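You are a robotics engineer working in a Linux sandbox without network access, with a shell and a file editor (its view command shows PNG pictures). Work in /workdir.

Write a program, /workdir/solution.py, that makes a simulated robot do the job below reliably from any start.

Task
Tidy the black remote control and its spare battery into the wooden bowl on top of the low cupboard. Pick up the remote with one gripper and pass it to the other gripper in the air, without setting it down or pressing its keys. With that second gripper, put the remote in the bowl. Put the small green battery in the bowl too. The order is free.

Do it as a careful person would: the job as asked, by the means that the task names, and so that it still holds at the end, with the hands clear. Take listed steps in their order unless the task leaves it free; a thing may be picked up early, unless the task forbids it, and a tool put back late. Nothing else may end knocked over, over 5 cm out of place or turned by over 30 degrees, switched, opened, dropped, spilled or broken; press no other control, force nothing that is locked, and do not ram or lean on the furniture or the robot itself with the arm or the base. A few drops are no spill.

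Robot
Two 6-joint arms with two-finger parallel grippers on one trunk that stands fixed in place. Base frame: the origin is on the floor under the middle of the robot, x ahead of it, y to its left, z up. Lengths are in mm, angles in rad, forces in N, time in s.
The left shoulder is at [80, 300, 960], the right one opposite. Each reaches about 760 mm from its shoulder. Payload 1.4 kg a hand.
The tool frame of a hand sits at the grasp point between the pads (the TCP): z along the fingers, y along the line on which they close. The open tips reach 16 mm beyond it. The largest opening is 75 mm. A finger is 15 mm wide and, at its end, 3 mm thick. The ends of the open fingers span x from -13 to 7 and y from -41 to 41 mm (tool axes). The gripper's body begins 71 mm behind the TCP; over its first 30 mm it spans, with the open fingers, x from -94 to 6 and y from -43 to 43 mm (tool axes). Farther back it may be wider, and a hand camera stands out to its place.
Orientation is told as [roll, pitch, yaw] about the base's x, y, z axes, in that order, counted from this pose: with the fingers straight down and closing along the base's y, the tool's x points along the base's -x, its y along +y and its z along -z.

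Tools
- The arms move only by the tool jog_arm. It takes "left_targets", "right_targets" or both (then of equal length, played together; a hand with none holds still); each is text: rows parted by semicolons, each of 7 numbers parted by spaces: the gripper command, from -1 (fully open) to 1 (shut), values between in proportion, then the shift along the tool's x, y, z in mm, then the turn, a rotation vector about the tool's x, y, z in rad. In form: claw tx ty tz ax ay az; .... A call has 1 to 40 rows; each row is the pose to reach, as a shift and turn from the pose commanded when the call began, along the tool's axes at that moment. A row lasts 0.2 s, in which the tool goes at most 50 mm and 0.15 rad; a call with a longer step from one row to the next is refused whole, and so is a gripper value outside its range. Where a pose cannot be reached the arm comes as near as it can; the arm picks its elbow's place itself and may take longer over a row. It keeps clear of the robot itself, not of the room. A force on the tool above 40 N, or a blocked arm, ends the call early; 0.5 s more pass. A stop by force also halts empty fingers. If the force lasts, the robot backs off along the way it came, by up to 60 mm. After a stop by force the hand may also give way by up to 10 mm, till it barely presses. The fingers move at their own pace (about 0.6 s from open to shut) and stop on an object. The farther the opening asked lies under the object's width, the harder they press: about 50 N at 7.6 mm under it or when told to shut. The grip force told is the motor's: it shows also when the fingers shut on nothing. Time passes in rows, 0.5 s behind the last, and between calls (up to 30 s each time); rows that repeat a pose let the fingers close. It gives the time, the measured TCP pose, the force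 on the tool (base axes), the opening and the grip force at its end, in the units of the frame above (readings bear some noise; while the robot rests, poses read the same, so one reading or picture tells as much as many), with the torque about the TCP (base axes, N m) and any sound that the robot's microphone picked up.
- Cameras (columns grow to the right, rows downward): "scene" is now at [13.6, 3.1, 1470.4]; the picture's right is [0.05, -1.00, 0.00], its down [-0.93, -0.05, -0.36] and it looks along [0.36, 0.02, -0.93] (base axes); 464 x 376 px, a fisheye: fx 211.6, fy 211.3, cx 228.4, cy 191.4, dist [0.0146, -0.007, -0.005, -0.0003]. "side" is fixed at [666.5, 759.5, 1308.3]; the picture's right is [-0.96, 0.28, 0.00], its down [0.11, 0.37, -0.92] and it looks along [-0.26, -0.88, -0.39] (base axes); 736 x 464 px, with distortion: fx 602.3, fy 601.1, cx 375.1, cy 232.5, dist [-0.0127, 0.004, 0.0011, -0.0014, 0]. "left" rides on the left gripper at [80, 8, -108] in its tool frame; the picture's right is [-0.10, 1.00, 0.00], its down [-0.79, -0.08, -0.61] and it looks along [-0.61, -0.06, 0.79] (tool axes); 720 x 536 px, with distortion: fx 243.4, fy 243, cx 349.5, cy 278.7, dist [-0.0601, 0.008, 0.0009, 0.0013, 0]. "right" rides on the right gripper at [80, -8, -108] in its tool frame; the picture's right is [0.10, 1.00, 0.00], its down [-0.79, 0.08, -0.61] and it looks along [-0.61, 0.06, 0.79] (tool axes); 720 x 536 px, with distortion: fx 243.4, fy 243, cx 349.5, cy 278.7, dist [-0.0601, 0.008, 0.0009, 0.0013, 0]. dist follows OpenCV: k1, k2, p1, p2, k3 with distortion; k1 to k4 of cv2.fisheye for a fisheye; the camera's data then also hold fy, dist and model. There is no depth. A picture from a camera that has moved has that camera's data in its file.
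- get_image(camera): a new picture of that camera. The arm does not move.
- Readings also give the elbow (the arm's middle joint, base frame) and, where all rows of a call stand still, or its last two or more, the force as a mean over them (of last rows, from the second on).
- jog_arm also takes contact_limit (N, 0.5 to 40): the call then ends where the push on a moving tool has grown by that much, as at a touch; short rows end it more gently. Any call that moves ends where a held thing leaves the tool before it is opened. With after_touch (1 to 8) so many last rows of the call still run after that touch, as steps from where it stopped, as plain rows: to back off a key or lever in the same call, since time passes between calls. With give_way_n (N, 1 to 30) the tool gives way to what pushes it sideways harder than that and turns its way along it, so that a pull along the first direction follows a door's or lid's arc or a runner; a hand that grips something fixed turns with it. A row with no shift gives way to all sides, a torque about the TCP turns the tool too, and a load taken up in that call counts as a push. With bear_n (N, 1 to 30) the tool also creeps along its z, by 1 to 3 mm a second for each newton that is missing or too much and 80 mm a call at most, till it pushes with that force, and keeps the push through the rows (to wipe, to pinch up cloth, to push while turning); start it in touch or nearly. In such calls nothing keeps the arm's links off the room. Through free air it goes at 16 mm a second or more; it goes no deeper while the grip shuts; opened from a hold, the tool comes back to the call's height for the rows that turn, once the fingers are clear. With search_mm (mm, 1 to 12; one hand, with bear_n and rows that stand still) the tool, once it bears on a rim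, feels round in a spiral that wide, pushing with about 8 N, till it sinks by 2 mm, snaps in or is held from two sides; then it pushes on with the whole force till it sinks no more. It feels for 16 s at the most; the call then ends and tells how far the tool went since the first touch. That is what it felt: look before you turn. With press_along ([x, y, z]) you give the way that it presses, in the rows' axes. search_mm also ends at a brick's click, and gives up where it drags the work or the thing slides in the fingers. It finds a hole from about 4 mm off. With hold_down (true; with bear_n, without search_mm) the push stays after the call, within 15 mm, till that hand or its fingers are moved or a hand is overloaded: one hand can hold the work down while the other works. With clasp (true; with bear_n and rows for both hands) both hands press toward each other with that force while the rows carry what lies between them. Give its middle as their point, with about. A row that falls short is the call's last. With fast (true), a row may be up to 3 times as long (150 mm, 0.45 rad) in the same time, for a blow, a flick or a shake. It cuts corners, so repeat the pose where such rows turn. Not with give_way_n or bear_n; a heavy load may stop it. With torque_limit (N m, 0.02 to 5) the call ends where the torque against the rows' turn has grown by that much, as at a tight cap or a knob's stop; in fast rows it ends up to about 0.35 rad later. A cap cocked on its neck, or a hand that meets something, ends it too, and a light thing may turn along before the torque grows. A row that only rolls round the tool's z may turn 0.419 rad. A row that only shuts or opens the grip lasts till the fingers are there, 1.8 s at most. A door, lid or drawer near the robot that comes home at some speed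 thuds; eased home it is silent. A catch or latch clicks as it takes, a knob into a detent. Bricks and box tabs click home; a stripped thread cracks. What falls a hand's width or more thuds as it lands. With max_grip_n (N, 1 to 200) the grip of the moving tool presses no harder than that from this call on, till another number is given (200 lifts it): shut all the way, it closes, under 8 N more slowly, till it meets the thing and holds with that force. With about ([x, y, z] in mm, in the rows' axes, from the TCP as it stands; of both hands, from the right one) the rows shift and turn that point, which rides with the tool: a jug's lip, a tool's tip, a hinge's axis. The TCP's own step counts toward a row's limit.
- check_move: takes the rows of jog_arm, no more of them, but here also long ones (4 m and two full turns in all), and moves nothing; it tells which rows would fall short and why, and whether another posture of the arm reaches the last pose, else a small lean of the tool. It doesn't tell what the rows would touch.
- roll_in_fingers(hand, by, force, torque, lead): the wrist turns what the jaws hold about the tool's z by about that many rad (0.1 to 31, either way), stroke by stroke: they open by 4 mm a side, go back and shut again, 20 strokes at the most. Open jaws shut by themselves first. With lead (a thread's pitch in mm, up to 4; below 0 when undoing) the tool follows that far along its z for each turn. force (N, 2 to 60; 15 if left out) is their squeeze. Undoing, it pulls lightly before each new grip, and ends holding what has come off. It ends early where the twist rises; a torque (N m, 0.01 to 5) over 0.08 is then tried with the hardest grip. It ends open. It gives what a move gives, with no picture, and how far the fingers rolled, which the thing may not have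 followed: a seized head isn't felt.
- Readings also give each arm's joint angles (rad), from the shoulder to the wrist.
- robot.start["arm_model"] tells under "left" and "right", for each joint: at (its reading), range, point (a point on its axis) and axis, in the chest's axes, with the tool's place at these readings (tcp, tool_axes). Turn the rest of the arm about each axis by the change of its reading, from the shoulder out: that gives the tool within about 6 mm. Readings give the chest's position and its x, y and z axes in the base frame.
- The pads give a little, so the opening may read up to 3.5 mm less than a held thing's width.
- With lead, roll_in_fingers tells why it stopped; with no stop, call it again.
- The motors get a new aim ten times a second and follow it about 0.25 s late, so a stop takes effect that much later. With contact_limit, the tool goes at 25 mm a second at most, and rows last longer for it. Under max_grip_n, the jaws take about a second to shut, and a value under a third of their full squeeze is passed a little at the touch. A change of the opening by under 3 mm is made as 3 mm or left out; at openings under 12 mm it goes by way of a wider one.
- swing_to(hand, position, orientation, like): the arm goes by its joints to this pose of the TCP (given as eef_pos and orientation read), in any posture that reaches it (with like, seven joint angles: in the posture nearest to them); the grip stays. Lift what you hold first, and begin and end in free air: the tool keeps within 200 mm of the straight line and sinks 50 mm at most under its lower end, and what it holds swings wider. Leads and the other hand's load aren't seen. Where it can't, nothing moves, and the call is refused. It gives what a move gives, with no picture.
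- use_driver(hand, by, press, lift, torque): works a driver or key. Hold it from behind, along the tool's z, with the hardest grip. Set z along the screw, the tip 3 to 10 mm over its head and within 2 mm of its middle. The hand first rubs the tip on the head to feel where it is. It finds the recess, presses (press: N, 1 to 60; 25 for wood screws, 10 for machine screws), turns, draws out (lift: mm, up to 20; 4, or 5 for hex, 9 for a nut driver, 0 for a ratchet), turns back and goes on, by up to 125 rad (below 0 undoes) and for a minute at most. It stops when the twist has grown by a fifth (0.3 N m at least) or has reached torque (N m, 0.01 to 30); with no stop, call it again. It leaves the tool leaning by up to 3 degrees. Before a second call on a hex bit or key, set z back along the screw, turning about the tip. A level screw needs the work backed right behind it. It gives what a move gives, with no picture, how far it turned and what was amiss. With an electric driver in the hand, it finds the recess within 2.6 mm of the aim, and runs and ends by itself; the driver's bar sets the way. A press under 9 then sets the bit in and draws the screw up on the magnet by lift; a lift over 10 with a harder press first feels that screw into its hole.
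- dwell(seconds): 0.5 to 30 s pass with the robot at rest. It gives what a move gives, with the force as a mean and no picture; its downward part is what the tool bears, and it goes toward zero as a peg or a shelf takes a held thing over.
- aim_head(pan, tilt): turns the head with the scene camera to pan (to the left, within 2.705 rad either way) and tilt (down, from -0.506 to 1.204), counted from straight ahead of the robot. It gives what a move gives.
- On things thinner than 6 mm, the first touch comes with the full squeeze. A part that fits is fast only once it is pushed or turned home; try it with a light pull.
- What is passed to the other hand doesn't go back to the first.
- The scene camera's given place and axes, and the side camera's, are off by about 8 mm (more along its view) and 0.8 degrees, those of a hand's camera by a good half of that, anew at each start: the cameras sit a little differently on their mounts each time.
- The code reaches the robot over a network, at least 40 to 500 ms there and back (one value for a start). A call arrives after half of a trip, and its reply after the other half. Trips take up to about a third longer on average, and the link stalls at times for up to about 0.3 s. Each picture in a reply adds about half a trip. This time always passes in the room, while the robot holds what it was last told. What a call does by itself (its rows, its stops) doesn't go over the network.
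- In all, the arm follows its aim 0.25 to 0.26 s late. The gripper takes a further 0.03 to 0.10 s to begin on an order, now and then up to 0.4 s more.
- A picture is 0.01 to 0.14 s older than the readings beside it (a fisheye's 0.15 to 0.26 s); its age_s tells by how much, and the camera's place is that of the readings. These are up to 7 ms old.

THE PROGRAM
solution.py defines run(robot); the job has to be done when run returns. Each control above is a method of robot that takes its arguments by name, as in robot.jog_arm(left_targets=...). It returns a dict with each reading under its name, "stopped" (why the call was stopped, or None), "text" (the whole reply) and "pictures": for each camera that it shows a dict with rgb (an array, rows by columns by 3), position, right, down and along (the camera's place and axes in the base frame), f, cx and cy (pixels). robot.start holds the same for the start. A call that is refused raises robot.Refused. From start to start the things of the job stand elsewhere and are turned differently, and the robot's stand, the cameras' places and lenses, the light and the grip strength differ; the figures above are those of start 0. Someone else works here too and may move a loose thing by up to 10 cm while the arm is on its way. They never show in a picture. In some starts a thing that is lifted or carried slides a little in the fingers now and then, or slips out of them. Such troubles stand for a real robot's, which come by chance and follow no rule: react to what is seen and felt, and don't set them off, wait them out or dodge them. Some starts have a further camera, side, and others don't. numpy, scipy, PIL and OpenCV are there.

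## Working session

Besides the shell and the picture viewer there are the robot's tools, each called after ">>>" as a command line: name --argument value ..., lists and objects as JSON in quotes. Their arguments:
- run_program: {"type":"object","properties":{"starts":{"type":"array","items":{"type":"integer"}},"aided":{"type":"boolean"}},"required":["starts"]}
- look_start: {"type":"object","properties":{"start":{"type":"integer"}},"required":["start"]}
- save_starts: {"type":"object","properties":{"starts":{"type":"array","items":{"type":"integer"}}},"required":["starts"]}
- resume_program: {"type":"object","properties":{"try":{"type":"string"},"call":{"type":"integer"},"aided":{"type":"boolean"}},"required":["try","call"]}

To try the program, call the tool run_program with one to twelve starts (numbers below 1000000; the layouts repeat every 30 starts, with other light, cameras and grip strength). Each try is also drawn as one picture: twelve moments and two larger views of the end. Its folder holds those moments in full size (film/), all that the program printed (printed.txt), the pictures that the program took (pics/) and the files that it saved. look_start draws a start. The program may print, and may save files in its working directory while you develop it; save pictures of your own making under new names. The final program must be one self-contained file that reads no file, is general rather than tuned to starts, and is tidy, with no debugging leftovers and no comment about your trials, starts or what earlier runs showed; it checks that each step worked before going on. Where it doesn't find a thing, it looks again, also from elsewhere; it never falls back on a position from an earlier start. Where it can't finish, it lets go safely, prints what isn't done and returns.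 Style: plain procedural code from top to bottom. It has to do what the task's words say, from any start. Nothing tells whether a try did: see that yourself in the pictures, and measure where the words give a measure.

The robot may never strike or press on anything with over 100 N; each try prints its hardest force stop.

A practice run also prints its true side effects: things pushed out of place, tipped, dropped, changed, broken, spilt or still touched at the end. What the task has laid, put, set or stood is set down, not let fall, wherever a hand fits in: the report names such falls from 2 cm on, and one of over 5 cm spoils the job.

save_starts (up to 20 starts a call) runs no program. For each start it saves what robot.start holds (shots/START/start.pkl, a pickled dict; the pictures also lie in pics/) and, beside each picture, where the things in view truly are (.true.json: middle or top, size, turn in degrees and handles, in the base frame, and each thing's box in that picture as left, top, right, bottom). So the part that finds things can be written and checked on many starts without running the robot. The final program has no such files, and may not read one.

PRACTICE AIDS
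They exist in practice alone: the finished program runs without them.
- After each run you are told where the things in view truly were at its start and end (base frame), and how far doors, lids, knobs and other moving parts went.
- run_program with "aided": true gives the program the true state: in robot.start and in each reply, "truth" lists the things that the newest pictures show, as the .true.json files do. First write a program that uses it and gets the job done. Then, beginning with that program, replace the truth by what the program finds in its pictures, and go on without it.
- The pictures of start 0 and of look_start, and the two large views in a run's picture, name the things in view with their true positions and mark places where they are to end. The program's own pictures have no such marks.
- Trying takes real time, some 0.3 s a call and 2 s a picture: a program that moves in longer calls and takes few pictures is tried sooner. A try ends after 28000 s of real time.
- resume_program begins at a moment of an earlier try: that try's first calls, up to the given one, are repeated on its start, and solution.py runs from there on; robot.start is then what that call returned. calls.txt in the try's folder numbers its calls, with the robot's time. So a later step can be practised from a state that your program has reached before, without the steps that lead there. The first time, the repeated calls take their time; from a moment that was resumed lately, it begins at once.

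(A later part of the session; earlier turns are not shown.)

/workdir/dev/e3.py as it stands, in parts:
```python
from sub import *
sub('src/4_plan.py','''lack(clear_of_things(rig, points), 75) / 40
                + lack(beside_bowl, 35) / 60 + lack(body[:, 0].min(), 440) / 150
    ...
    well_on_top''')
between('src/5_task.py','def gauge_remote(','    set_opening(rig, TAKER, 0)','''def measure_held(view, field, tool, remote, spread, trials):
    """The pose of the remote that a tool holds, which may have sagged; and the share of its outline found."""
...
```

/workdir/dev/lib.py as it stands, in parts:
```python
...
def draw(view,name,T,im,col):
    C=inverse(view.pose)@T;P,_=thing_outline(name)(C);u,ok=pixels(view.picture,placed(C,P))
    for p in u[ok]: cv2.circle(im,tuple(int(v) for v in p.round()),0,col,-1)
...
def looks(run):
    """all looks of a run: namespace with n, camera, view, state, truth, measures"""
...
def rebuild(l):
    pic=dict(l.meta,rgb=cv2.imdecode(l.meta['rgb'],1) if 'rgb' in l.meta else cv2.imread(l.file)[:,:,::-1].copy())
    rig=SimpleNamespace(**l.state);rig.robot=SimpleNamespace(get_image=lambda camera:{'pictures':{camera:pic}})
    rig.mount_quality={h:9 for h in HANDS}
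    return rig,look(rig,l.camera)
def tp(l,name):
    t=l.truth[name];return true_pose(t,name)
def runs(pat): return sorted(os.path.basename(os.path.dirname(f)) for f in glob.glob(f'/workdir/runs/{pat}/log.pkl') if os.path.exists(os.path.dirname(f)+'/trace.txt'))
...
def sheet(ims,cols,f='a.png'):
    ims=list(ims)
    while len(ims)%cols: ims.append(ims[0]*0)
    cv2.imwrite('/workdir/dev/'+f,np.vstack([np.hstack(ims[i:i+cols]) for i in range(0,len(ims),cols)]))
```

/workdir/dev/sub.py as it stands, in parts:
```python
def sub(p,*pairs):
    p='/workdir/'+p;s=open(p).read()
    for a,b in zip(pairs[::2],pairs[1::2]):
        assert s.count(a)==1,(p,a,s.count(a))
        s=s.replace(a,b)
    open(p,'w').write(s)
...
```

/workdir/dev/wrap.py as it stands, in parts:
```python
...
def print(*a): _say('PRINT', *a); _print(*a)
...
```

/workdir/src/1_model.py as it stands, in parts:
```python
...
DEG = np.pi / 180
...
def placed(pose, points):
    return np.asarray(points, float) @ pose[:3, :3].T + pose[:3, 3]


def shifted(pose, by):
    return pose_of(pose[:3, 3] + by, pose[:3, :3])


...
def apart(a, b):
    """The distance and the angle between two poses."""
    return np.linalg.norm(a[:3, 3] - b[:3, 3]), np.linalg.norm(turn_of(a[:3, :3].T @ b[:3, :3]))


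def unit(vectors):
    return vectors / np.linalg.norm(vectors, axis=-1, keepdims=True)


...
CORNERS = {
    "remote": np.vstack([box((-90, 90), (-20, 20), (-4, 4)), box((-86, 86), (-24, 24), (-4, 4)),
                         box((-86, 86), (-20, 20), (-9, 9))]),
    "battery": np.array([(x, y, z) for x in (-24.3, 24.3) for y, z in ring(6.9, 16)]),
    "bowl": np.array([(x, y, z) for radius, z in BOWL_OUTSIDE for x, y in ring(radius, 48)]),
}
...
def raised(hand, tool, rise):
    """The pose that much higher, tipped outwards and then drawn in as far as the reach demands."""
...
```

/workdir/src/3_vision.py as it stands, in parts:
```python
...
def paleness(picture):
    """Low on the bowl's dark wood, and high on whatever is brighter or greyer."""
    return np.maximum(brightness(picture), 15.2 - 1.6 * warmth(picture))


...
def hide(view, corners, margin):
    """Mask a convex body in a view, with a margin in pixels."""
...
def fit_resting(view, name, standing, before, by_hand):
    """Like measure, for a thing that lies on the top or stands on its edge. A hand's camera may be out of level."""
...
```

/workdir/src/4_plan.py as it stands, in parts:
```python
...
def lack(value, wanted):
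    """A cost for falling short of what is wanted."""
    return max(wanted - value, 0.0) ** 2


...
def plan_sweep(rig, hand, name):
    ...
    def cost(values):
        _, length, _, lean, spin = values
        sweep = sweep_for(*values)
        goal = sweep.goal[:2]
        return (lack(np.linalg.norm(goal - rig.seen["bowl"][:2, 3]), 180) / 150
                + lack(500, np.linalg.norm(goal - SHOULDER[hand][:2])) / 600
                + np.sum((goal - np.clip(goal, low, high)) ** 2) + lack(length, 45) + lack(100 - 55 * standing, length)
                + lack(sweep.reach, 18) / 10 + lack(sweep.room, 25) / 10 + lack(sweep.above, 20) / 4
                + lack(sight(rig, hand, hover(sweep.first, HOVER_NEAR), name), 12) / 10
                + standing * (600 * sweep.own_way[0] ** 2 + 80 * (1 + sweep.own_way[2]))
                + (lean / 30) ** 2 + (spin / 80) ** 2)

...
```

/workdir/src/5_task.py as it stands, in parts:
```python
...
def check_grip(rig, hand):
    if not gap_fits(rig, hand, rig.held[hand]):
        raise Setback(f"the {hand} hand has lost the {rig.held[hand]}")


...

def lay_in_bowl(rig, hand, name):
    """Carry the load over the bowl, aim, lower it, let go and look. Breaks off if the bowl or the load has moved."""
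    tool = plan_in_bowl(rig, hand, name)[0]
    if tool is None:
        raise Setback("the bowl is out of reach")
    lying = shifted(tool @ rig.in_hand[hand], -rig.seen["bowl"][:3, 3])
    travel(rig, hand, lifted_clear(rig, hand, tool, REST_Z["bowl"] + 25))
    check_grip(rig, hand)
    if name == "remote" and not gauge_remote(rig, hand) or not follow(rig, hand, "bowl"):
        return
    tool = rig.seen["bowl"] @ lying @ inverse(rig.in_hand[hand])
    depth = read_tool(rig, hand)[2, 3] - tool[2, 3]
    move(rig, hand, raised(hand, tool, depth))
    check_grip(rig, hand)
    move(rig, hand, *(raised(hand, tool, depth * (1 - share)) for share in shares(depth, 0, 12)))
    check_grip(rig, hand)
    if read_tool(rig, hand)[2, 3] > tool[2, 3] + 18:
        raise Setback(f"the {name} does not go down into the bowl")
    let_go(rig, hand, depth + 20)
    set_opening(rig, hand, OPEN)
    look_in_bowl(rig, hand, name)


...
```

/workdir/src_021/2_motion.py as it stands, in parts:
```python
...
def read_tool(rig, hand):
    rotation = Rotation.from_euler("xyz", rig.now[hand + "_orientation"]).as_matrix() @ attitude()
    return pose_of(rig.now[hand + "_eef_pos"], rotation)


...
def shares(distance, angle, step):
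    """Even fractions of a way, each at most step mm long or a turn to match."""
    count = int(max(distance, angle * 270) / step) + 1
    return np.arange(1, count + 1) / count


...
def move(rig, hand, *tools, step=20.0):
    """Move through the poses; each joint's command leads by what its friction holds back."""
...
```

View /workdir/runs/033_start1008/film.png

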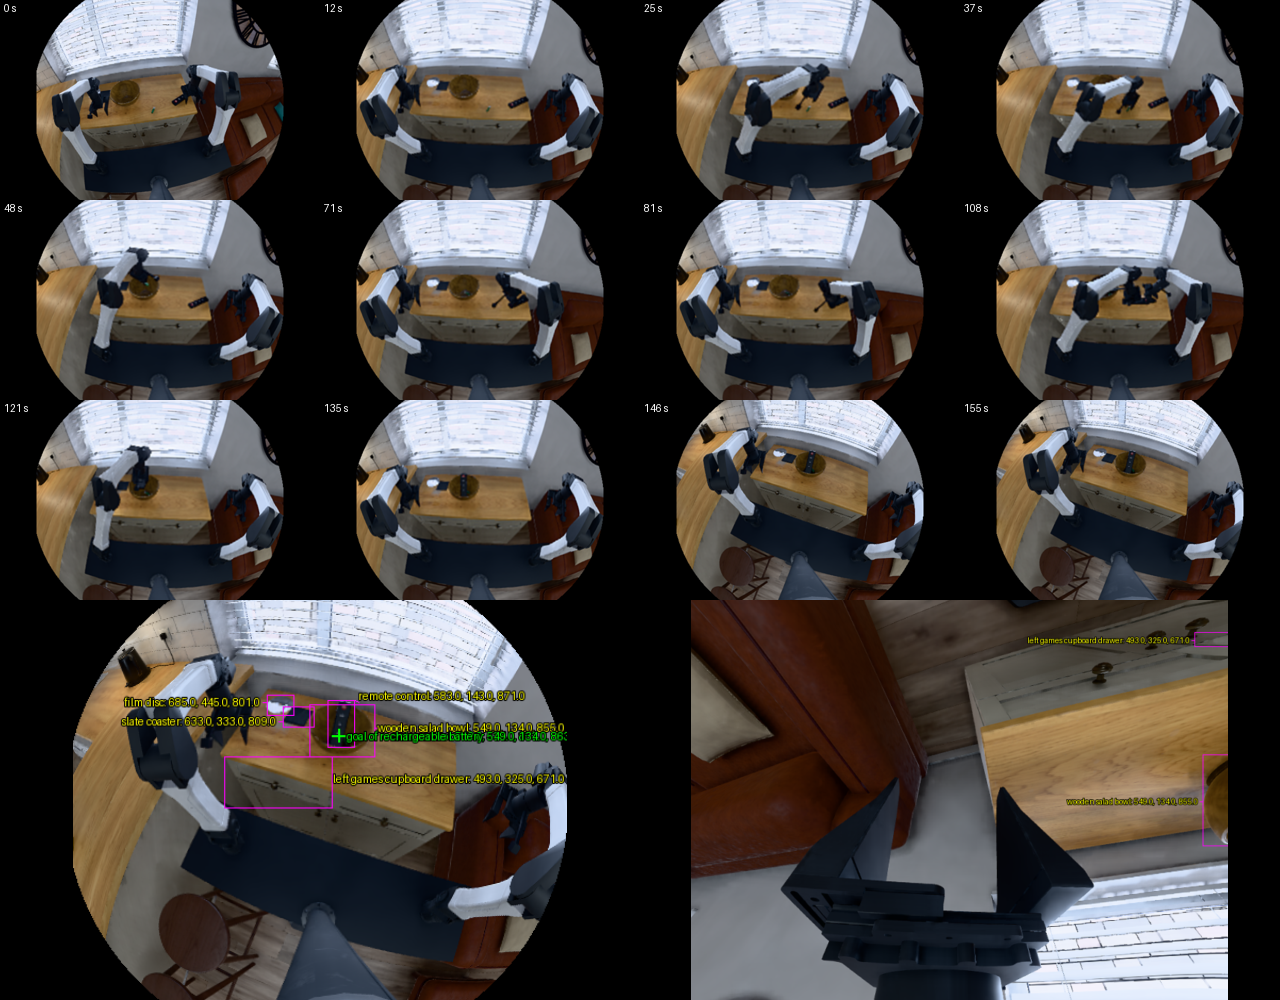

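```bash
cd /workdir; cat > dev/t80.py <<'E'
import re,glob,numpy as np
rows=[]
for f in sorted(glob.glob('/workdir/runs/0[123]*/trace.txt')):
    L=open(f).read().splitlines()
    idx=[i for i,l in enumerate(L) if 'LAY_IN_BOWL left remote' in l]
    if not idx: continue
    S=L[idx[-1]:]
    rem=bowl=None; mv=[]
    for l in S:
        if 'LET_GO' in l: break
        m=re.search(r'measure (\w+) \((\S+) (\S+) (\S+) y(\S+) p(\S+) r(\S+)\) found (\S+) true \[(\S+), (\S+), (\S+)\]',l)
        if m:
            v=[float(x) for x in m.groups()[1:]]
            if m.group(1)=='remote': rem=v
            elif bowl is None or v[6]>bowl[6]: bowl=v
        m=re.search(r'move left \((\S+) (\S+) (\S+) y(\S+) .*err \[(.*?)\] (\S+)deg F \[(.*?)\]',l)
        if m: mv.append((float(m.group(4)),np.array(m.group(5).split(),float),float(m.group(6)),np.array(m.group(7).split(),float)))
    end=[l for l in S if 'in_bowl remote' in l]
    if rem is None or bowl is None or not end: continue
    m=re.search(r'true\S* \[(\S+), (\S+), (\S+)\] y\S+ t(\S+)',end[0])
    if not m: continue
    e=np.array(m.groups(),float)
    yaw=np.radians(mv[-1][0]); a=np.array([np.cos(yaw),np.sin(yaw),0]); b=np.array([-a[1],a[0],0])
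    d=(np.array(bowl[:3])-np.array(bowl[7:10])-[0,0,55])-(np.array(rem[:3])-np.array(rem[7:10]))
    fin=e[:3]-bowl[7:10]
    print(f.split('/')[3][:14].ljust(14),'rel %4.0f %4.0f %4.0f'%(d@a,d@b,d[2]),'f %.2f %.2f'%(rem[6],bowl[6]),'bp %4.1f'%(bowl[4]*a[0]-bowl[5]*a[1]),'| err %4.0f %3.0f %3.0f %.1fdeg'%(mv[-1][1]@a,mv[-1][1]@b,mv[-1][1][2],mv[-1][2]),'| end %3.0f %3.0f z%.0f t%.0f'%(fin@a,fin@b,e[2],e[3]))
E
python dev/t80.py
```

```text
011_start10    rel    2    8    6 f 0.94 0.81 bp  1.6 | err    4  -2  -2 1.0deg | end  -3  -1 z882 t8
011_start2     rel  -10    4    6 f 0.93 0.89 bp  3.5 | err    6  -2  -0 1.4deg | end  -6   0 z883 t11
011_start26    rel    0    5    5 f 0.91 0.92 bp  0.6 | err    1  -2  -0 0.4deg | end  -4   2 z882 t10
011_start27    rel    0    8    4 f 0.96 0.81 bp -0.1 | err    3  -1  -0 0.2deg | end  -5  -1 z883 t11
011_start29    rel    5    7    4 f 0.93 1.00 bp  0.6 | err    4  -1  -3 0.9deg | end  -4  -1 z882 t8
011_start9     rel   -0    9    6 f 0.92 0.90 bp  1.5 | err    4   0  -0 0.6deg | end  -5   4 z882 t14
012_start36    rel   -3    9    6 f 0.93 0.89 bp -1.6 | err    1  -0  -2 0.3deg | end  -4   2 z882 t11
012_start37    rel    8    5   12 f 0.95 0.96 bp -0.6 | err   -0  -3   0 1.2deg | end  -5   3 z882 t14
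012_start38    rel   -2    5    5 f 0.94 0.80 bp -2.2 | err    3   0  -2 0.5deg | end   0   1 z884 t1
012_start43    rel   -3   12    5 f 0.95 0.83 bp -1.3 | err   -7   1   4 1.3deg | end -12   3 z881 t23
012_start44    rel   -5   12    7 f 0.96 0.80 bp -3.0 | err    1   1  -3 0.1deg | end  -4   1 z881 t8
012_start46    rel    9    9   10 f 0.93 0.82 bp -0.9 | err    1  -1  -2 0.2deg | end  -2  -3 z882 t7
012_start47    rel   -7    8    4 f 0.95 0.73 bp -1.6 | err    2   0  -2 0.7deg | end  -4  -1 z882 t6
012_start48    rel    3    7   11 f 0.94 0.53 bp -4.1 | err   -3  -0  -4 0.6deg | end   2   4 z883 t9
012_start50    rel   16    3    1 f 0.92 0.77 bp -1.4 | err    1   1  -2 0.5deg | end  -1   4 z883 t8
012_start51    rel   -3   -0    4 f 0.95 0.62 bp  1.0 | err    3  -3  -2 0.8deg | end  -2  -1 z883 t4
013_start2     rel    8   -6    5 f 0.38 0.92 bp  4.3 | err    5  -3   1 1.4deg | end  -6  -1 z882 t13
013_start34    rel   -4    0   17 f 0.82 0.76 bp  0.4 | err    2   3  -3 0.9deg | end  -1  -2 z883 t5
013_start42    rel   -4   -1   11 f 0.87 0.81 bp -1.7 | err    0  -0  -2 0.4deg | end  -1   4 z883 t6
013_start48    rel  -16   -1   10 f 0.34 0.62 bp -4.6 | err    5   0  -1 1.3deg | end  -4  -1 z883 t9
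013_start49    rel   -8    2    3 f 0.57 0.89 bp  1.5 | err    5   0  -1 1.3deg | end  -5   2 z882 t9
013_start52    rel   -8    2    6 f 0.84 0.89 bp  0.6 | err    4  -1  -1 0.6deg | end  -4   1 z882 t10
013_start53    rel   -5   -2    8 f 0.88 0.84 bp  1.4 | err    5   3   0 1.4deg | end  -3   1 z881 t6
013_start54    rel   -2   -4    2 f 0.81 0.74 bp  0.9 | err   -0   2   4 0.2deg | end  -5   5 z882 t11
013_start55    rel   -5    1   11 f 0.84 1.00 bp -0.7 | err    2   0  -2 0.4deg | end  -3   2 z883 t4
013_start58    rel    3    2   10 f 0.79 0.67 bp  3.8 | err   -3  -2  -4 0.8deg | end  -4   2 z883 t11
015_start101   rel   -8   -2    6 f 1.00 0.78 bp  0.5 | err    5   6   2 1.7deg | end  -2   1 z883 t10
015_start103   rel   -6   -3    4 f 0.87 0.85 bp -1.4 | err    4   1   0 0.9deg | end  -3   0 z882 t8
015_start104   rel  -13    3   11 f 0.43 0.87 bp -1.0 | err    2   0  -2 0.6deg | end  -4   0 z882 t8
015_start105   rel  -18    1    1 f 0.51 0.92 bp  2.0 | err    1  -0   2 0.3deg | end  -9  -2 z881 t21
015_start90    rel   -3    1    9 f 0.89 0.73 bp -2.1 | err    1  -2  -5 0.6deg | end  -6  -1 z882 t8
015_start91    rel   -5    2    8 f 0.67 0.85 bp  1.0 | err   -1   2   6 0.3deg | end  -9   8 z882 t24
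015_start93    rel    5    8    8 f 0.93 0.64 bp -0.9 | err   -5   2  -4 1.2deg | end  -3   2 z881 t8
015_start95    rel  -22    2   13 f 0.99 0.73 bp -1.2 | err   -3  -1   1 0.4deg | end -33   4 z870 t38
015_start96    rel   -5    1   19 f 0.79 0.94 bp  1.0 | err    1   1  -3 0.2deg | end  -4   1 z883 t9
015_start97    rel   -8   -1   18 f 0.55 0.85 bp  2.4 | err    5  -2  -2 1.0deg | end  -4  -1 z882 t9
015_start98    rel   -6   -7   13 f 0.71 0.91 bp -1.2 | err    3   1  -2 0.9deg | end  -4  -2 z882 t10
016_start103   rel   -6    1    0 f 0.47 0.90 bp -1.0 | err    2  -3  -1 0.9deg | end  -2   2 z883 t12
016_start106   rel   -5    1    4 f 0.78 0.82 bp -2.6 | err   -1   1   1 0.5deg | end  -4  -2 z882 t7
016_start107   rel  -13    0    2 f 0.59 0.69 bp -1.5 | err    3  -3  -0 1.1deg | end  -5   1 z882 t10
016_start110   rel   -3   -2    7 f 0.76 0.94 bp -0.7 | err    1   1  -2 0.3deg | end  -2  -0 z883 t5
016_start111   rel  -16   32    2 f 0.92 0.56 bp -8.1 | err   -3   6  -6 1.9deg | end -52  40 z845 t22
016_start113   rel   -4   -3    6 f 0.55 0.69 bp -0.4 | err    1   6  -2 1.0deg | end  -2  -0 z882 t7
016_start90    rel   -5    1    4 f 0.81 0.69 bp -2.5 | err    1   1  -1 0.4deg | end  -3  -0 z881 t7
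016_start95    rel   -7   -2    5 f 0.47 0.93 bp -2.1 | err    4  -1  -1 0.7deg | end  -3  -1 z883 t5
017_start111   rel   -6   -3    7 f 1.00 0.66 bp -0.7 | err    3   0  -3 0.8deg | end  -2  -2 z882 t6
017_start112   rel   -2   -0   38 f 0.53 0.88 bp  1.5 | err    1   1  -3 0.4deg | end  -4   1 z883 t10
017_start114   rel   -2    0   30 f 0.50 0.88 bp  1.2 | err    5   1  -4 0.7deg | end  -6   4 z883 t12
017_start115   rel    1    1   33 f 0.56 0.97 bp -1.0 | err    1   0  -2 0.2deg | end  -2   2 z883 t8
017_start116   rel   13   -1   27 f 0.55 0.66 bp  6.0 | err   -9  -0   2 1.6deg | end  -6   4 z882 t15
017_start117   rel   -6    1   28 f 0.56 0.83 bp  1.6 | err    4  -0   4 1.3deg | end  -4  -2 z882 t10
017_start118   rel   14  -10   28 f 0.37 0.79 bp -4.5 | err   -2   1  -2 0.6deg | end   2  -3 z883 t13
017_start119   rel   14    1   30 f 0.44 0.79 bp -3.6 | err    1   2  -0 0.5deg | end  -1  -1 z883 t2
018_start100   rel  -12    4    7 f 0.41 0.86 bp  3.3 | err    6  -2   1 1.3deg | end  -6   3 z882 t11
018_start102   rel   -2   -5   -1 f 0.54 0.84 bp -0.9 | err   -0  -1   1 0.5deg | end  -3   0 z882 t6
018_start108   rel   -1    1   10 f 0.44 0.81 bp -4.4 | err    1  -1  -6 0.5deg | end   3   5 z883 t14
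018_start109   rel   -8    1    4 f 0.45 0.91 bp  1.5 | err    6   0   0 0.9deg | end  -6   4 z883 t13
018_start114   rel   -7    1    1 f 0.42 0.90 bp  1.6 | err    5   4   1 1.4deg | end  -3  -0 z882 t6
018_start84    rel   -3    4    8 f 0.47 0.87 bp  0.1 | err    1  -4  -1 1.1deg | end  -2   4 z882 t10
018_start92    rel  -11   -0    6 f 0.42 0.89 bp  4.6 | err    7  -1   2 1.9deg | end  -5   4 z882 t7
018_start99    rel   -7    1    7 f 0.44 0.63 bp  1.7 | err    3   0  -2 0.7deg | end  -4  -3 z883 t7
019_start102   rel   13   -1   12 f 0.42 0.81 bp  2.0 | err   -8  -0  -3 1.7deg | end  -2   1 z882 t7
019_start108   rel   -1    3    5 f 0.96 0.75 bp -1.6 | err   -1  -2  -3 1.1deg | end  -4   1 z882 t7
019_start109   rel   -6    1    3 f 0.77 0.79 bp  0.7 | err    6   3   1 1.4deg | end  -3   3 z882 t6
020_start102   rel    4   -5  -10 f 0.45 1.00 bp  0.0 | err   -0  -1  -0 0.2deg | end  -2   1 z882 t4
020_start108   rel    2    4    6 f 0.55 0.69 bp -2.2 | err   -3   1  -2 0.8deg | end  -2   4 z882 t10
020_start114   rel   -6    0    5 f 0.42 0.82 bp  1.3 | err    6   1   1 1.2deg | end  -5   1 z882 t8
020_start92    rel  103 -601   73 f 0.43 0.94 bp  0.0 | err    1   0   0 0.3deg | end  -3  -1 z882 t9
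025_start1007  rel   -6    1    5 f 0.56 0.90 bp -2.1 | err    4   1  -1 1.0deg | end  -3   0 z882 t7
031_start91    rel   -5    0    3 f 0.46 0.86 bp  1.0 | err    4   0  -1 0.8deg | end  -4   2 z882 t6
032_start120   rel   -5   -1    8 f 0.46 0.93 bp -2.0 | err    3   1  -2 0.7deg | end  -3  -2 z883 t5
032_start128   rel   -6   -1   14 f 0.43 0.68 bp  1.0 | err    4  -1  -5 1.0deg | end  -1  -4 z883 t6
032_start129   rel   -3   -2    1 f 0.64 0.78 bp  0.2 | err   -1  -0  -2 0.2deg | end  -4   7 z883 t14
032_start130   rel   -9    9    3 f 0.40 0.58 bp  2.3 | err    3  -4   4 1.6deg | end  -5   2 z882 t10
032_start137   rel   -5   -1    6 f 0.44 0.81 bp -1.3 | err    2  -1  -3 0.4deg | end  -3   0 z882 t6
032_start143   rel   -9   -1    6 f 0.47 0.92 bp  1.5 | err    6   6   2 1.8deg | end  -3  -0 z881 t7
033_start1007  rel   -5   -2    4 f 0.43 0.88 bp -1.3 | err    2  -3  -3 0.4deg | end  -4  -1 z882 t9
033_start1008  rel   14   -2   12 f 0.42 0.83 bp  2.0 | err   17  -5   7 4.4deg | end  33   5 z871 t38
```

```bash
cd /workdir/dev; cat > e81.py <<'E'
from sub import *
sub('src/5_task.py','''def lay_in_bowl(rig, hand, name):
''','''def lower(rig, hand, tool, depth):
    """Bring the load down to a pose from that far above it."""
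    move(rig, hand, raised(hand, tool, depth))
    check_grip(rig, hand)
    move(rig, hand, *(raised(hand, tool, depth * (1 - share)) for share in shares(depth, 0, 12)))
    check_grip(rig, hand)


def lay_in_bowl(rig, hand, name):
''','''    move(rig, hand, raised(hand, tool, depth))
    check_grip(rig, hand)
    move(rig, hand, *(raised(hand, tool, depth * (1 - share)) for share in shares(depth, 0, 12)))
    check_grip(rig, hand)
    if read_tool(rig, hand)[2, 3] > tool[2, 3] + 18:
''','''    lower(rig, hand, tool, depth)
    if name == "remote" and apart(read_tool(rig, hand), tool)[1] > 2.8 * DEG:
        # The wrist gives way when the remote's far end comes down on the rim.
        towards_far_end = unit(tool[:3, :3] @ rig.in_hand[hand][:3, 3] * [1, 1, 0])
        tool = shifted(tool, -14 * towards_far_end)
        lower(rig, hand, tool, depth)
    if read_tool(rig, hand)[2, 3] > tool[2, 3] + 18:
''')
sub('src/4_plan.py','''                + np.sum((goal - np.clip(goal, low, high)) ** 2) + lack(length, 45) + lack(100 - 55 * standing, length)
''','''                + np.sum((goal - np.clip(goal, low, high)) ** 2)
                + lack(length, 45) + lack(100 - 55 * standing, length)
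''')
E
cat sub.py; python e81.py; cd ..; ./build.sh dev; sed -n '/^def lower/,/^# ---/p' src/5_task.py
```

```text
def sub(p,*pairs):
    p='/workdir/'+p;s=open(p).read()
    for a,b in zip(pairs[::2],pairs[1::2]):
        assert s.count(a)==1,(p,a,s.count(a))
        s=s.replace(a,b)
    open(p,'w').write(s)
def between(p,a,b,new):
    p='/workdir/'+p;s=open(p).read();i=s.index(a);j=len(s) if b is None else s.index(b,i)
    open(p,'w').write(s[:i]+new+s[j:])
1394 lines
def lower(rig, hand, tool, depth):
    """Bring the load down to a pose from that far above it."""
    move(rig, hand, raised(hand, tool, depth))
    check_grip(rig, hand)
    move(rig, hand, *(raised(hand, tool, depth * (1 - share)) for share in shares(depth, 0, 12)))
    check_grip(rig, hand)


def lay_in_bowl(rig, hand, name):
    """Carry the load over the bowl, aim, lower it, let go and look. Breaks off if the bowl or the load has moved."""
    tool = plan_in_bowl(rig, hand, name)[0]
    if tool is None:
        raise Setback("the bowl is out of reach")
    lying = shifted(tool @ rig.in_hand[hand], -rig.seen["bowl"][:3, 3])
    travel(rig, hand, lifted_clear(rig, hand, tool, REST_Z["bowl"] + 25))
    check_grip(rig, hand)
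    if name == "remote" and not gauge_remote(rig, hand) or not follow(rig, hand, "bowl"):
        return
    tool = rig.seen["bowl"] @ lying @ inverse(rig.in_hand[hand])
    depth = read_tool(rig, hand)[2, 3] - tool[2, 3]
    lower(rig, hand, tool, depth)
    if name == "remote" and apart(read_tool(rig, hand), tool)[1] > 2.8 * DEG:
        # The wrist gives way when the remote's far end comes down on the rim.
        towards_far_end = unit(tool[:3, :3] @ rig.in_hand[hand][:3, 3] * [1, 1, 0])
        tool = shifted(tool, -14 * towards_far_end)
        lower(rig, hand, tool, depth)
    if read_tool(rig, hand)[2, 3] > tool[2, 3] + 18:
        raise Setback(f"the {name} does not go down into the bowl")
    let_go(rig, hand, depth + 20)
    set_opening(rig, hand, OPEN)
    look_in_bowl(rig, hand, name)


# ---------------------------------------------------------------- the job
```

>>> run_program --starts '[1008]' --aided true

```text
start 1008: the program ran to its end; ended at 136 s after 73 calls; force stops 0; side effects: none; picture: runs/034_start1008/film.png
truly, at the start (base frame, mm): remote control middle [495.0, -276.0, 809.0], turned 27.0 degrees; wooden salad bowl middle [551.0, 134.0, 855.0], turned 83.0 degrees; rechargeable battery middle [428.0, -45.0, 807.0], turned -118.0 degrees; remote control channel key middle [480.0, -248.0, 820.0], slid to -0.0 (shut 0.0, open 2.0); remote control volume up key middle [496.0, -278.0, 820.0], slid to -0.0 (shut 0.0, open 2.0); remote control volume down key middle [512.0, -308.0, 820.0], slid to -0.0 (shut 0.0, open 2.0); left games cupboard drawer middle [493.0, 325.0, 671.0], slid to 0.0 (shut 0.0, open 300.0); slate coaster middle [633.0, 333.0, 809.0], turned -93.0 degrees; slate coaster middle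 [632.0, 336.0, 803.0], turned -90.0 degrees; right games cupboard drawer middle [493.0, -125.0, 671.0], slid to 0.0 (shut 0.0, open 300.0); film disc middle [685.0, 445.0, 801.0], turned -180.0 degrees
truly, at the end (base frame, mm): remote control middle [554.0, 134.0, 882.0], turned -64.0 degrees; wooden salad bowl middle [551.0, 134.0, 855.0], turned 83.0 degrees; rechargeable battery middle [548.0, 144.0, 815.0], turned -168.0 degrees; remote control volume down key middle [521.0, 118.0, 890.0], slid to -0.0 (shut 0.0, open 2.0); remote control volume up key middle [551.0, 133.0, 893.0], slid to -0.0 (shut 0.0, open 2.0); left games cupboard drawer middle [493.0, 325.0, 671.0], slid to 0.0 (shut 0.0, open 300.0); slate coaster middle [633.0, 333.0, 809.0], turned -93.0 degrees; slate coaster middle [632.0, 336.0, 803.0], turned -90.0 degrees; remote control channel key middle [581.0, 148.0, 897.0], slid to -0.0 (shut 0.0, open 2.0); remote control power key middle [612.0, 163.0, 900.0], slid to -0.0 (shut 0.0, open 2.0); film disc middle [685.0, 445.0, 801.0], turned -180.0 degrees
truly, parts that move: remote control channel key slides from 0 (shut) to 2 (open) mm: -0 at the start, -0 to -0 on the way, -0 at the end; remote control volume up key slides from 0 (shut) to 2 (open) mm: -0 at the start, -0 to -0 on the way, -0 at the end; remote control volume down key slides from 0 (shut) to 2 (open) mm: -0 at the start, -0 to -0 on the way, -0 at the end; left games cupboard drawer slides from 0 (shut) to 300 (open) mm: 0 at the start, 0 to 0 on the way, 0 at the end; right games cupboard drawer slides from 0 (shut) to 300 (open) mm: 0 at the start, 0 to 0 on the way, 0 at the end; remote control power key slides from 0 (shut) to 2 (open) mm: -0 at the start, -0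 to -0 on the way, -0 at the end; lounge blind slat 29 turns from -75 (shut) to 75 (open) degrees: -22 at the start, -22 to -22 on the way, -22 at the end; lounge blind slat 28 turns from -75 (shut) to 75 (open) degrees: -22 at the start, -22 to -22 on the way, -22 at the end
The remote is in the bowl.
The battery is in the bowl.
```

```bash
cd /workdir; sed -n '/LAY_IN_BOWL left remote/,$p' runs/034_start1008/trace.txt | cut -c1-150
```

```text
#63 113s LAY_IN_BOWL left remote
#64 121s     move left (488 114 972 y25 p-19.0 r0.3) err [ -4.3  -0.3 -15.2] 2.5deg F [-8.3  3.6 -4.8] gap 47.5
#65 121s   measure remote (539 136 972 y25 p-0.2 r-0.3) found 0.43 true [533, 140, 972] y25 t5
#66 121s   measure bowl (571 133 915 y-0 p0.1 r-3.0) found 0.70 true [551, 134, 855] y173 t0
#66 121s   measure bowl (558 128 910 y0 p-11.5 r1.2) found 0.81 true [551, 134, 855] y173 t0
#67 124s     move left (509 105 964 y28 p-24.3 r-3.9) err [-3.8  1.7 -8.1] 1.7deg F [ 5.9 -2.7  0.8] gap 47.5
#68 127s     move left (509 104 877 y28 p-25.0 r-4.8) err [-3.4  1.3  2.9] 0.6deg F [ 4.8 -3.6  6.7] gap 47.5
#68 127s LET_GO left
#69 128s     open left 64 gap 64.5 force 0.0 z 871
#70 130s     move left (510 104 988 y28 p-25.3 r-5.3) err [-0.6  0.3  0. ] 0.1deg F [-9.9  4.9 -3.6] gap 64.5
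#71 131s     open left 75 gap 74.5 force 0.1 z 989
#72 131s   measure bowl (570 130 914 y0 p-0.8 r-3.0) found 0.79 true [551, 134, 855] y173 t0
#72 131s   measure bowl (570 130 913 y0 p-12.0 r1.4) found 0.57 true [551, 134, 855] y173 t0
#72 131s   in_bowl remote True true [554, 134, 882] y26 t6
#72 131s WITHDRAW
#73 136s     move left (310 399 990 y20 p-7.9 r0.1) err [ 0.5 -1.4 -0.3] 0.2deg F [5.2 0.9 3.2] gap 74.5
#73 136s PRINT The remote is in the bowl.
#73 136s PRINT The battery is in the bowl.
```

```bash
cd /workdir; cat dev/lib.py | head -60; ls dev | tr '\n' ' '
```

```text
import kin,time,pickle,glob
for f in sorted(glob.glob('/workdir/src/[0-9]_*.py')): exec(compile(open(f).read(),f,'exec'))
np.set_printoptions(precision=1,suppress=True,linewidth=170)
def true_pose(t,name):
    c=np.array(t['centre'],float)
    if name=='bowl': return pose_of(c+[0,0,55])
    return pose_of(c,turn(z=(t['yaw']+90)*DEG))
NAMES={'remote':'remote control','battery':'rechargeable battery','bowl':'wooden salad bowl'}
def err(T,G):
    a=np.degrees(np.arctan2(T[1,0],T[0,0])-np.arctan2(G[1,0],G[0,0]));return np.r_[T[:3,3]-G[:3,3],(a+90)%180-90,np.degrees(T[:2,2])]
def fake(d):
    rb=SimpleNamespace(get_image=lambda camera:{'pictures':d['pictures']})
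    return SimpleNamespace(robot=rb,now=d,mount={},mount_quality={h:-1 for h in HANDS})
def draw(view,name,T,im,col):
    C=inverse(view.pose)@T;P,_=thing_outline(name)(C);u,ok=pixels(view.picture,placed(C,P))
    for p in u[ok]: cv2.circle(im,tuple(int(v) for v in p.round()),0,col,-1)
import os
def looks(run):
    """all looks of a run: namespace with n, camera, view, state, truth, measures"""
    L=pickle.load(open(f'/workdir/runs/{run}/log.pkl','rb'));out=[]
    for e in L:
        if e[0]=='look':
            out.append(SimpleNamespace(run=run,n=e[1],camera=e[2],meta=e[3],pose=e[4],state=e[5],truth=e[6],measures=[]))
        elif e[0]=='measure': out[-1].measures.append(e[2:])
    for cam in ('scene','left','right'):
        fs=sorted(glob.glob(f'/workdir/runs/{run}/pics/*_{cam}.png'))[1:]
        for l,f in zip([l for l in out if l.camera==cam],fs): l.file=f
    return [l for l in out if 'rgb' in l.meta or hasattr(l,'file')]
def rebuild(l):
    pic=dict(l.meta,rgb=cv2.imdecode(l.meta['rgb'],1) if 'rgb' in l.meta else cv2.imread(l.file)[:,:,::-1].copy())
    rig=SimpleNamespace(**l.state);rig.robot=SimpleNamespace(get_image=lambda camera:{'pictures':{camera:pic}})
    rig.mount_quality={h:9 for h in HANDS}
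    return rig,look(rig,l.camera)
def tp(l,name):
    t=l.truth[name];return true_pose(t,name)
def runs(pat): return sorted(os.path.basename(os.path.dirname(f)) for f in glob.glob(f'/workdir/runs/{pat}/log.pkl') if os.path.exists(os.path.dirname(f)+'/trace.txt'))
def classes(view,h,cell=2.0):
    f=top_view(view,h,cell);im=np.zeros(f.shown.shape+(3,),np.uint8);im[f.shown]=90
    for k,c in (('wood',(0,160,255)),('bowl',(0,80,120)),('remote',(255,0,0)),('battery',(0,255,0))): im[getattr(f,k)]=c
    return im[::-1,::-1]
def crop(v,name,T,half=50,size=300,im=None):
    im=v.picture['rgb'][:,:,::-1] if im is None else im
    C=inverse(v.pose)@T;P,_=thing_outline(name)(C);u,ok=pixels(v.picture,placed(C,P));c=u.mean(0)
    k=size/(2*half);M=np.array([[k,0,size/2-k*c[0]],[0,k,size/2-k*c[1]]])
    o=cv2.warpAffine(np.ascontiguousarray(im),M,(size,size),flags=cv2.INTER_CUBIC)
    for p,h in zip(u,sample(v.hidden,u)): cv2.circle(o,tuple(int(x) for x in (p*k+M[:,2]).round()),1,(255,0,255) if h<.5 else (255,255,0),-1)
    return o
def sheet(ims,cols,f='a.png'):
    ims=list(ims)
    while len(ims)%cols: ims.append(ims[0]*0)
    cv2.imwrite('/workdir/dev/'+f,np.vstack([np.hstack(ims[i:i+cols]) for i in range(0,len(ims),cols)]))
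a.png crop.py e1.py e2.py e3.py e81.py edge.py exp1.py fault.py head.py kin.py lay.pkl lay.py lib.py m_scene_0.png m_scene_15.png m_side_0.png mont.py sub.py t1.py t10.py t11.py t12.py t13.py t14.py t15.py t16.py t17.py t18.py t19.py t2.py t20.py t21.py t22.py t23.py t24.py t25.py t26.py t27.py t28.py t29.py t3.py t30.py t31.py t32.py t4.py t40.py t41.py t42.py t43.py t44.py t45.py t46.py t47.py t48.py t49.py t5.py t50.py t51.py t52.py t53.py t54.pkl t54.py t55.py t56.py t57.py t58.py t59.py t6.py t60.pkl t60.py t61.py t7.py t70.py t71.py t72.py t73.py t74.py t75.py t76.py t77.py t8.py t80.py t9.py wrap.py 
```

```bash
cd /workdir/dev; cat > t82.py <<'E'
from lib import *
ims=[]
for run in ('034_start1008','033_start1008'):
    l=[l for l in looks(run) if l.n==66][0]
    rig,v=rebuild(l)
    im=v.picture['rgb'][:,:,::-1].copy()
    f=np.clip(paleness(v.picture)*16,0,255).astype(np.uint8); f=np.dstack([f]*3)
    for m,col in zip(l.measures,((255,0,255),(0,255,0))):
        draw(v,'bowl',m[2],f,col); draw(v,'bowl',m[2],im,col)
    ims+=[cv2.resize(x[40:460,130:570],None,fx=1.4,fy=1.4) for x in (im,f)]
sheet(ims,2)
E
python t82.py
```

```text
(no output)
```

View /workdir/dev/a.png

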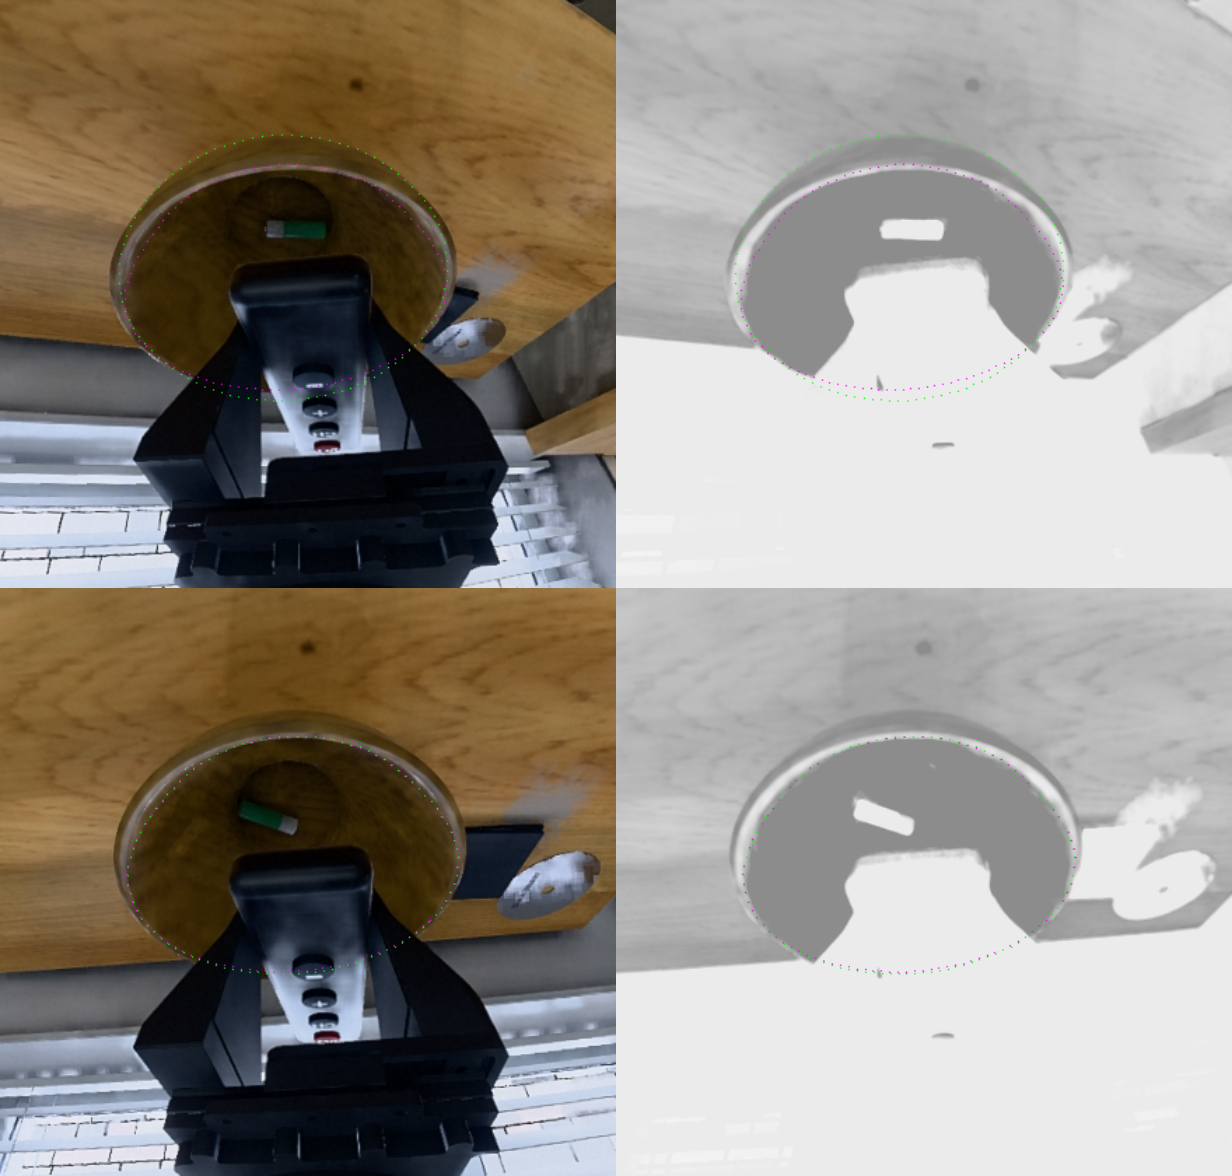

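```bash
cd /workdir/dev; cat > t83.py <<'E'
from lib import *
import sys
from multiprocessing import Pool
base=paleness
def mk(k):
    def f(picture):
        p=base(picture)
        if k==0: return p
        return cv2.morphologyEx(p,cv2.MORPH_OPEN,cv2.getStructuringElement(cv2.MORPH_ELLIPSE,(k,k)))
    return f
KS=(0,9,15)
def job(run):
    out=[]
    try: L=looks(run)
    except Exception as e: return out
    for l in L:
        if l.camera!='left' or not l.state['held']['left'] or not any(m[0]=='bowl' for m in l.measures) or 'bowl' not in l.state['seen'] or 'bowl' not in l.truth: continue
        if l.truth['bowl']['n']!=l.n: continue
        rig,v=rebuild(l);h='left'
        hide(v, placed(read_tool(rig, h) @ rig.in_hand[h], CORNERS[rig.held[h]]), 8)
        res=[]
        for k in KS:
            globals()['paleness']=mk(k)
            res.append(fit_resting(v,'bowl',False,rig.seen['bowl'],True))
        out.append((run,l.n,rig.held[h],tp(l,'bowl'),res,read_tool(rig,h)))
    return out
if __name__=='__main__':
    with Pool(2) as p: R=sum(p.map(job,runs('01[3-9]*')+runs('02*')+runs('03*'),1),[])
    pickle.dump(R,open('t83.pkl','wb'))
    for i,k in enumerate(KS):
        ok=[r for r in R if r[4][i][0] is not None]
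        E=np.array([(r[4][i][0]-r[3])[:3,3] for r in ok]);F=np.array([r[4][i][1] for r in ok])
        tl=np.array([np.degrees(np.arccos(r[4][i][0][2,2])) for r in ok])
        print(k,len(ok),len(R),'mean',E.mean(0),'sd',E.std(0),'found %.2f min %.2f'%(F.mean(),F.min()),'tilt %.1f max %.1f'%(tl.mean(),tl.max()))
    for r in R:
        P=np.array([(x[0]-r[3])[:3,3] if x[0] is not None else [99,99,99] for x in r[4]])
        if np.ptp(P,axis=0).max()>5: print(r[0],r[1],r[2],*['%s %.2f'%(p.round(),x[1]) for p,x in zip(P,r[4])])
E
time OMP_NUM_THREADS=1 python t83.py
```

```text
0 133 133 mean [ 1.8 -0.8  1.6] sd [9.2 6.1 4.7] found 0.85 min 0.26 tilt nan max nan
9 133 133 mean [ 1.8 -0.8  1.6] sd [9.2 6.1 4.7] found 0.85 min 0.26 tilt nan max nan
15 133 133 mean [ 1.8 -0.8  1.6] sd [9.2 6.1 4.7] found 0.85 min 0.26 tilt nan max nan/workdir/dev/t83.py:33: RuntimeWarning: invalid value encountered in arccos
  tl=np.array([np.degrees(np.arccos(r[4][i][0][2,2])) for r in ok])

real	1m59.267s
user	3m32.419s
sys	0m3.669s
```

```bash
cd /workdir/dev; sed -i "s/globals()\['paleness'\]=mk(k)/lib.paleness=mk(k)/; s/^import sys/import sys,lib/; s/np.arccos(r\[4\]\[i\]\[0\]\[2,2\])/np.arccos(min(1,r[4][i][0][2,2]))/" t83.py; time OMP_NUM_THREADS=1 python t83.py
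```

```text
0 133 133 mean [ 1.8 -0.8  1.6] sd [9.2 6.1 4.7] found 0.85 min 0.26 tilt 3.0 max 17.8
9 132 133 mean [ 1.7 -0.7  1.8] sd [8.7 5.8 4.8] found 0.83 min 0.29 tilt 2.8 max 16.2
15 133 133 mean [ 1.3 -0.7  1.8] sd [8.8 5.8 4.8] found 0.81 min 0.23 tilt 2.8 max 15.5
013_start34 24 battery [14. -0.  6.] 0.90 [ 5. -0.  8.] 0.96 [ 5. -0.  8.] 0.96
016_start111 64 remote [ 81. -39. -22.] 0.29 [ 84. -34. -23.] 0.29 [ 84. -33. -22.] 0.23
016_start111 76 remote [-27.  -3.  -5.] 0.52 [99. 99. 99.] 0.00 [-26.  -1.  -4.] 0.40
017_start116 60 remote [16. -3. -5.] 0.66 [ 2.  0. -7.] 0.61 [ 0.  2. -0.] 0.59
019_start102 76 remote [15. -7.  9.] 0.81 [ 3. -3.  9.] 0.76 [ 3. -3.  9.] 0.73
020_start102 66 remote [15. -1.  8.] 0.76 [ 3. -5.  7.] 0.82 [ 3. -5.  7.] 0.80
033_start1008 29 battery [10.  2.  2.] 0.86 [ 4. -6.  7.] 0.83 [ 4. -6.  7.] 0.83
033_start1008 66 remote [20. -4.  5.] 0.83 [20. -6.  7.] 0.81 [ 5. -6.  8.] 0.74
034_start1008 66 remote [ 7. -6.  0.] 0.81 [ 3. -7.  9.] 0.80 [ 3. -7.  9.] 0.73
real	1m56.595s
user	3m36.206s
sys	0m3.130s
```

```bash
cd /workdir/dev; cat > t84.py <<'E'
from lib import *
import sys,lib
from multiprocessing import Pool
base=paleness
def mk(k):
    def f(picture):
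        p=base(picture)
        if k==0: return p
        return cv2.morphologyEx(p,cv2.MORPH_OPEN,cv2.getStructuringElement(cv2.MORPH_ELLIPSE,(k,k)))
    return f
def job(run):
    out=[]
    try: L=looks(run)
    except Exception as e: return out
    for l in L:
        if (l.camera!='scene' and l.state['held'][l.camera]) or not any(m[0]=='bowl' for m in l.measures) or 'bowl' not in l.truth: continue
        if l.truth['bowl']['n']!=l.n: continue
        rig,v=rebuild(l)
        res=[]
        for k in ((0,3) if l.camera=='scene' else (0,15)):
            lib.paleness=mk(k)
            res.append(fit_resting(v,'bowl',False,rig.seen.get('bowl'),l.camera!='scene'))
        out.append((run,l.n,l.camera,tp(l,'bowl'),res))
    return out
if __name__=='__main__':
    with Pool(2) as p: A=sum(p.map(job,runs('01[5-9]*')+runs('02*')+runs('03*'),1),[])
    for sc in (True,False):
      R=[r for r in A if (r[2]=='scene')==sc]
      for i in (0,1):
        ok=[r for r in R if r[4][i][0] is not None and r[4][i][1]>0.4]
        E=np.array([(r[4][i][0]-r[3])[:3,3] for r in ok]);F=np.array([r[4][i][1] for r in ok])
        print(sc,i,len(ok),len(R),'mean',E.mean(0),'sd',E.std(0),'found %.2f min %.2f'%(F.mean(),F.min()))
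      for r in R:
        P=np.array([(x[0]-r[3])[:3,3] if x[0] is not None else [99,99,99] for x in r[4]])
        if np.ptp(P,axis=0).max()>7 or min(x[1] for x in r[4])<0.42: print(r[0],r[1],r[2],*['%s %.2f'%(p.round(),x[1]) for p,x in zip(P,r[4])])
E
time OMP_NUM_THREADS=1 python t84.py
```

```text
True 0 146 146 mean [5.5 5.  0.2] sd [11.   7.4  3.2] found 0.92 min 0.42
True 1 146 146 mean [5.3 4.8 0.1] sd [10.7  7.3  3.2] found 0.93 min 0.43
015_start93 53 scene [28. 17. -2.] 0.66 [16.  9.  1.] 0.97
015_start93 76 scene [27. 16. -2.] 0.69 [16.  8.  1.] 0.93
016_start111 125 scene [-23.  -7.   6.] 0.42 [-22.  -9.   5.] 0.43
False 0 260 265 mean [ 1.8 -1.7  2.3] sd [6.6 6.2 3.8] found 0.88 min 0.41
False 1 261 265 mean [ 0.9 -1.8  2.4] sd [5.2 6.2 3.8] found 0.83 min 0.42
016_start103 15 left [16. -4. -0.] 0.38 [11. -5. -1.] 0.29
016_start111 94 left [99 99 99] 0.00 [99 99 99] 0.00
016_start90 15 left [ 1. -5. -2.] 0.73 [-6. -9. -1.] 0.60
017_start114 12 left [13.  8. -0.] 0.94 [5. 2. 0.] 0.95
017_start116 12 left [23.  2. -5.] 0.84 [ 3. -0.  0.] 0.83
017_start116 65 left [11. -2. -7.] 0.75 [-1.  2. -1.] 0.73
018_start102 12 left [18. -8.  5.] 0.74 [  2. -10.   5.] 0.83
018_start108 15 left [-33.  -2.  14.] 0.41 [-20.  -8.  12.] 0.56
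019_start102 18 left [14. -7.  4.] 0.80 [ 3. -4.  6.] 0.98
019_start102 24 left [18. -7.  5.] 0.71 [ 3. -8.  6.] 0.78
019_start102 81 left [14. -8.  5.] 0.87 [ 3. -4.  7.] 0.91
019_start114 12 left [13.  8.  0.] 0.97 [5. 2. 1.] 0.97
019_start92 41 left [25.  4.  6.] 0.36 [30.  5.  0.] 0.32
020_start102 12 left [18. -8.  5.] 0.73 [ 2. -9.  6.] 0.78
020_start102 83 left [15. -7.  4.] 0.82 [ 3. -3.  6.] 1.00
029_start103 83 left [15. -8.  4.] 0.88 [ 4. -5.  2.] 0.99
032_start120 15 left [ 3. -2. -6.] 0.68 [ -8. -10.  -1.] 0.67
032_start128 15 left [-0. -1. -3.] 0.09 [-1.  3. -3.] 0.09
032_start129 41 left [-20.   4.   1.] 0.39 [-14.  -1.   6.] 0.52
033_start1008 12 left [ 21. -12.   0.] 0.76 [  1. -13.   5.] 0.80
033_start1008 35 left [12.  1.  4.] 0.70 [ 5. -6.  9.] 0.85
033_start1008 85 left [ 17. -12.   2.] 0.69 [ 4. -8.  6.] 0.64
034_start1008 12 left [ 20. -10.   2.] 0.76 [  1. -12.   6.] 0.84
034_start1008 72 left [19. -4.  4.] 0.79 [  3. -10.   7.] 0.68
real	2m39.755s
user	5m3.057s
sys	0m4.197s
```

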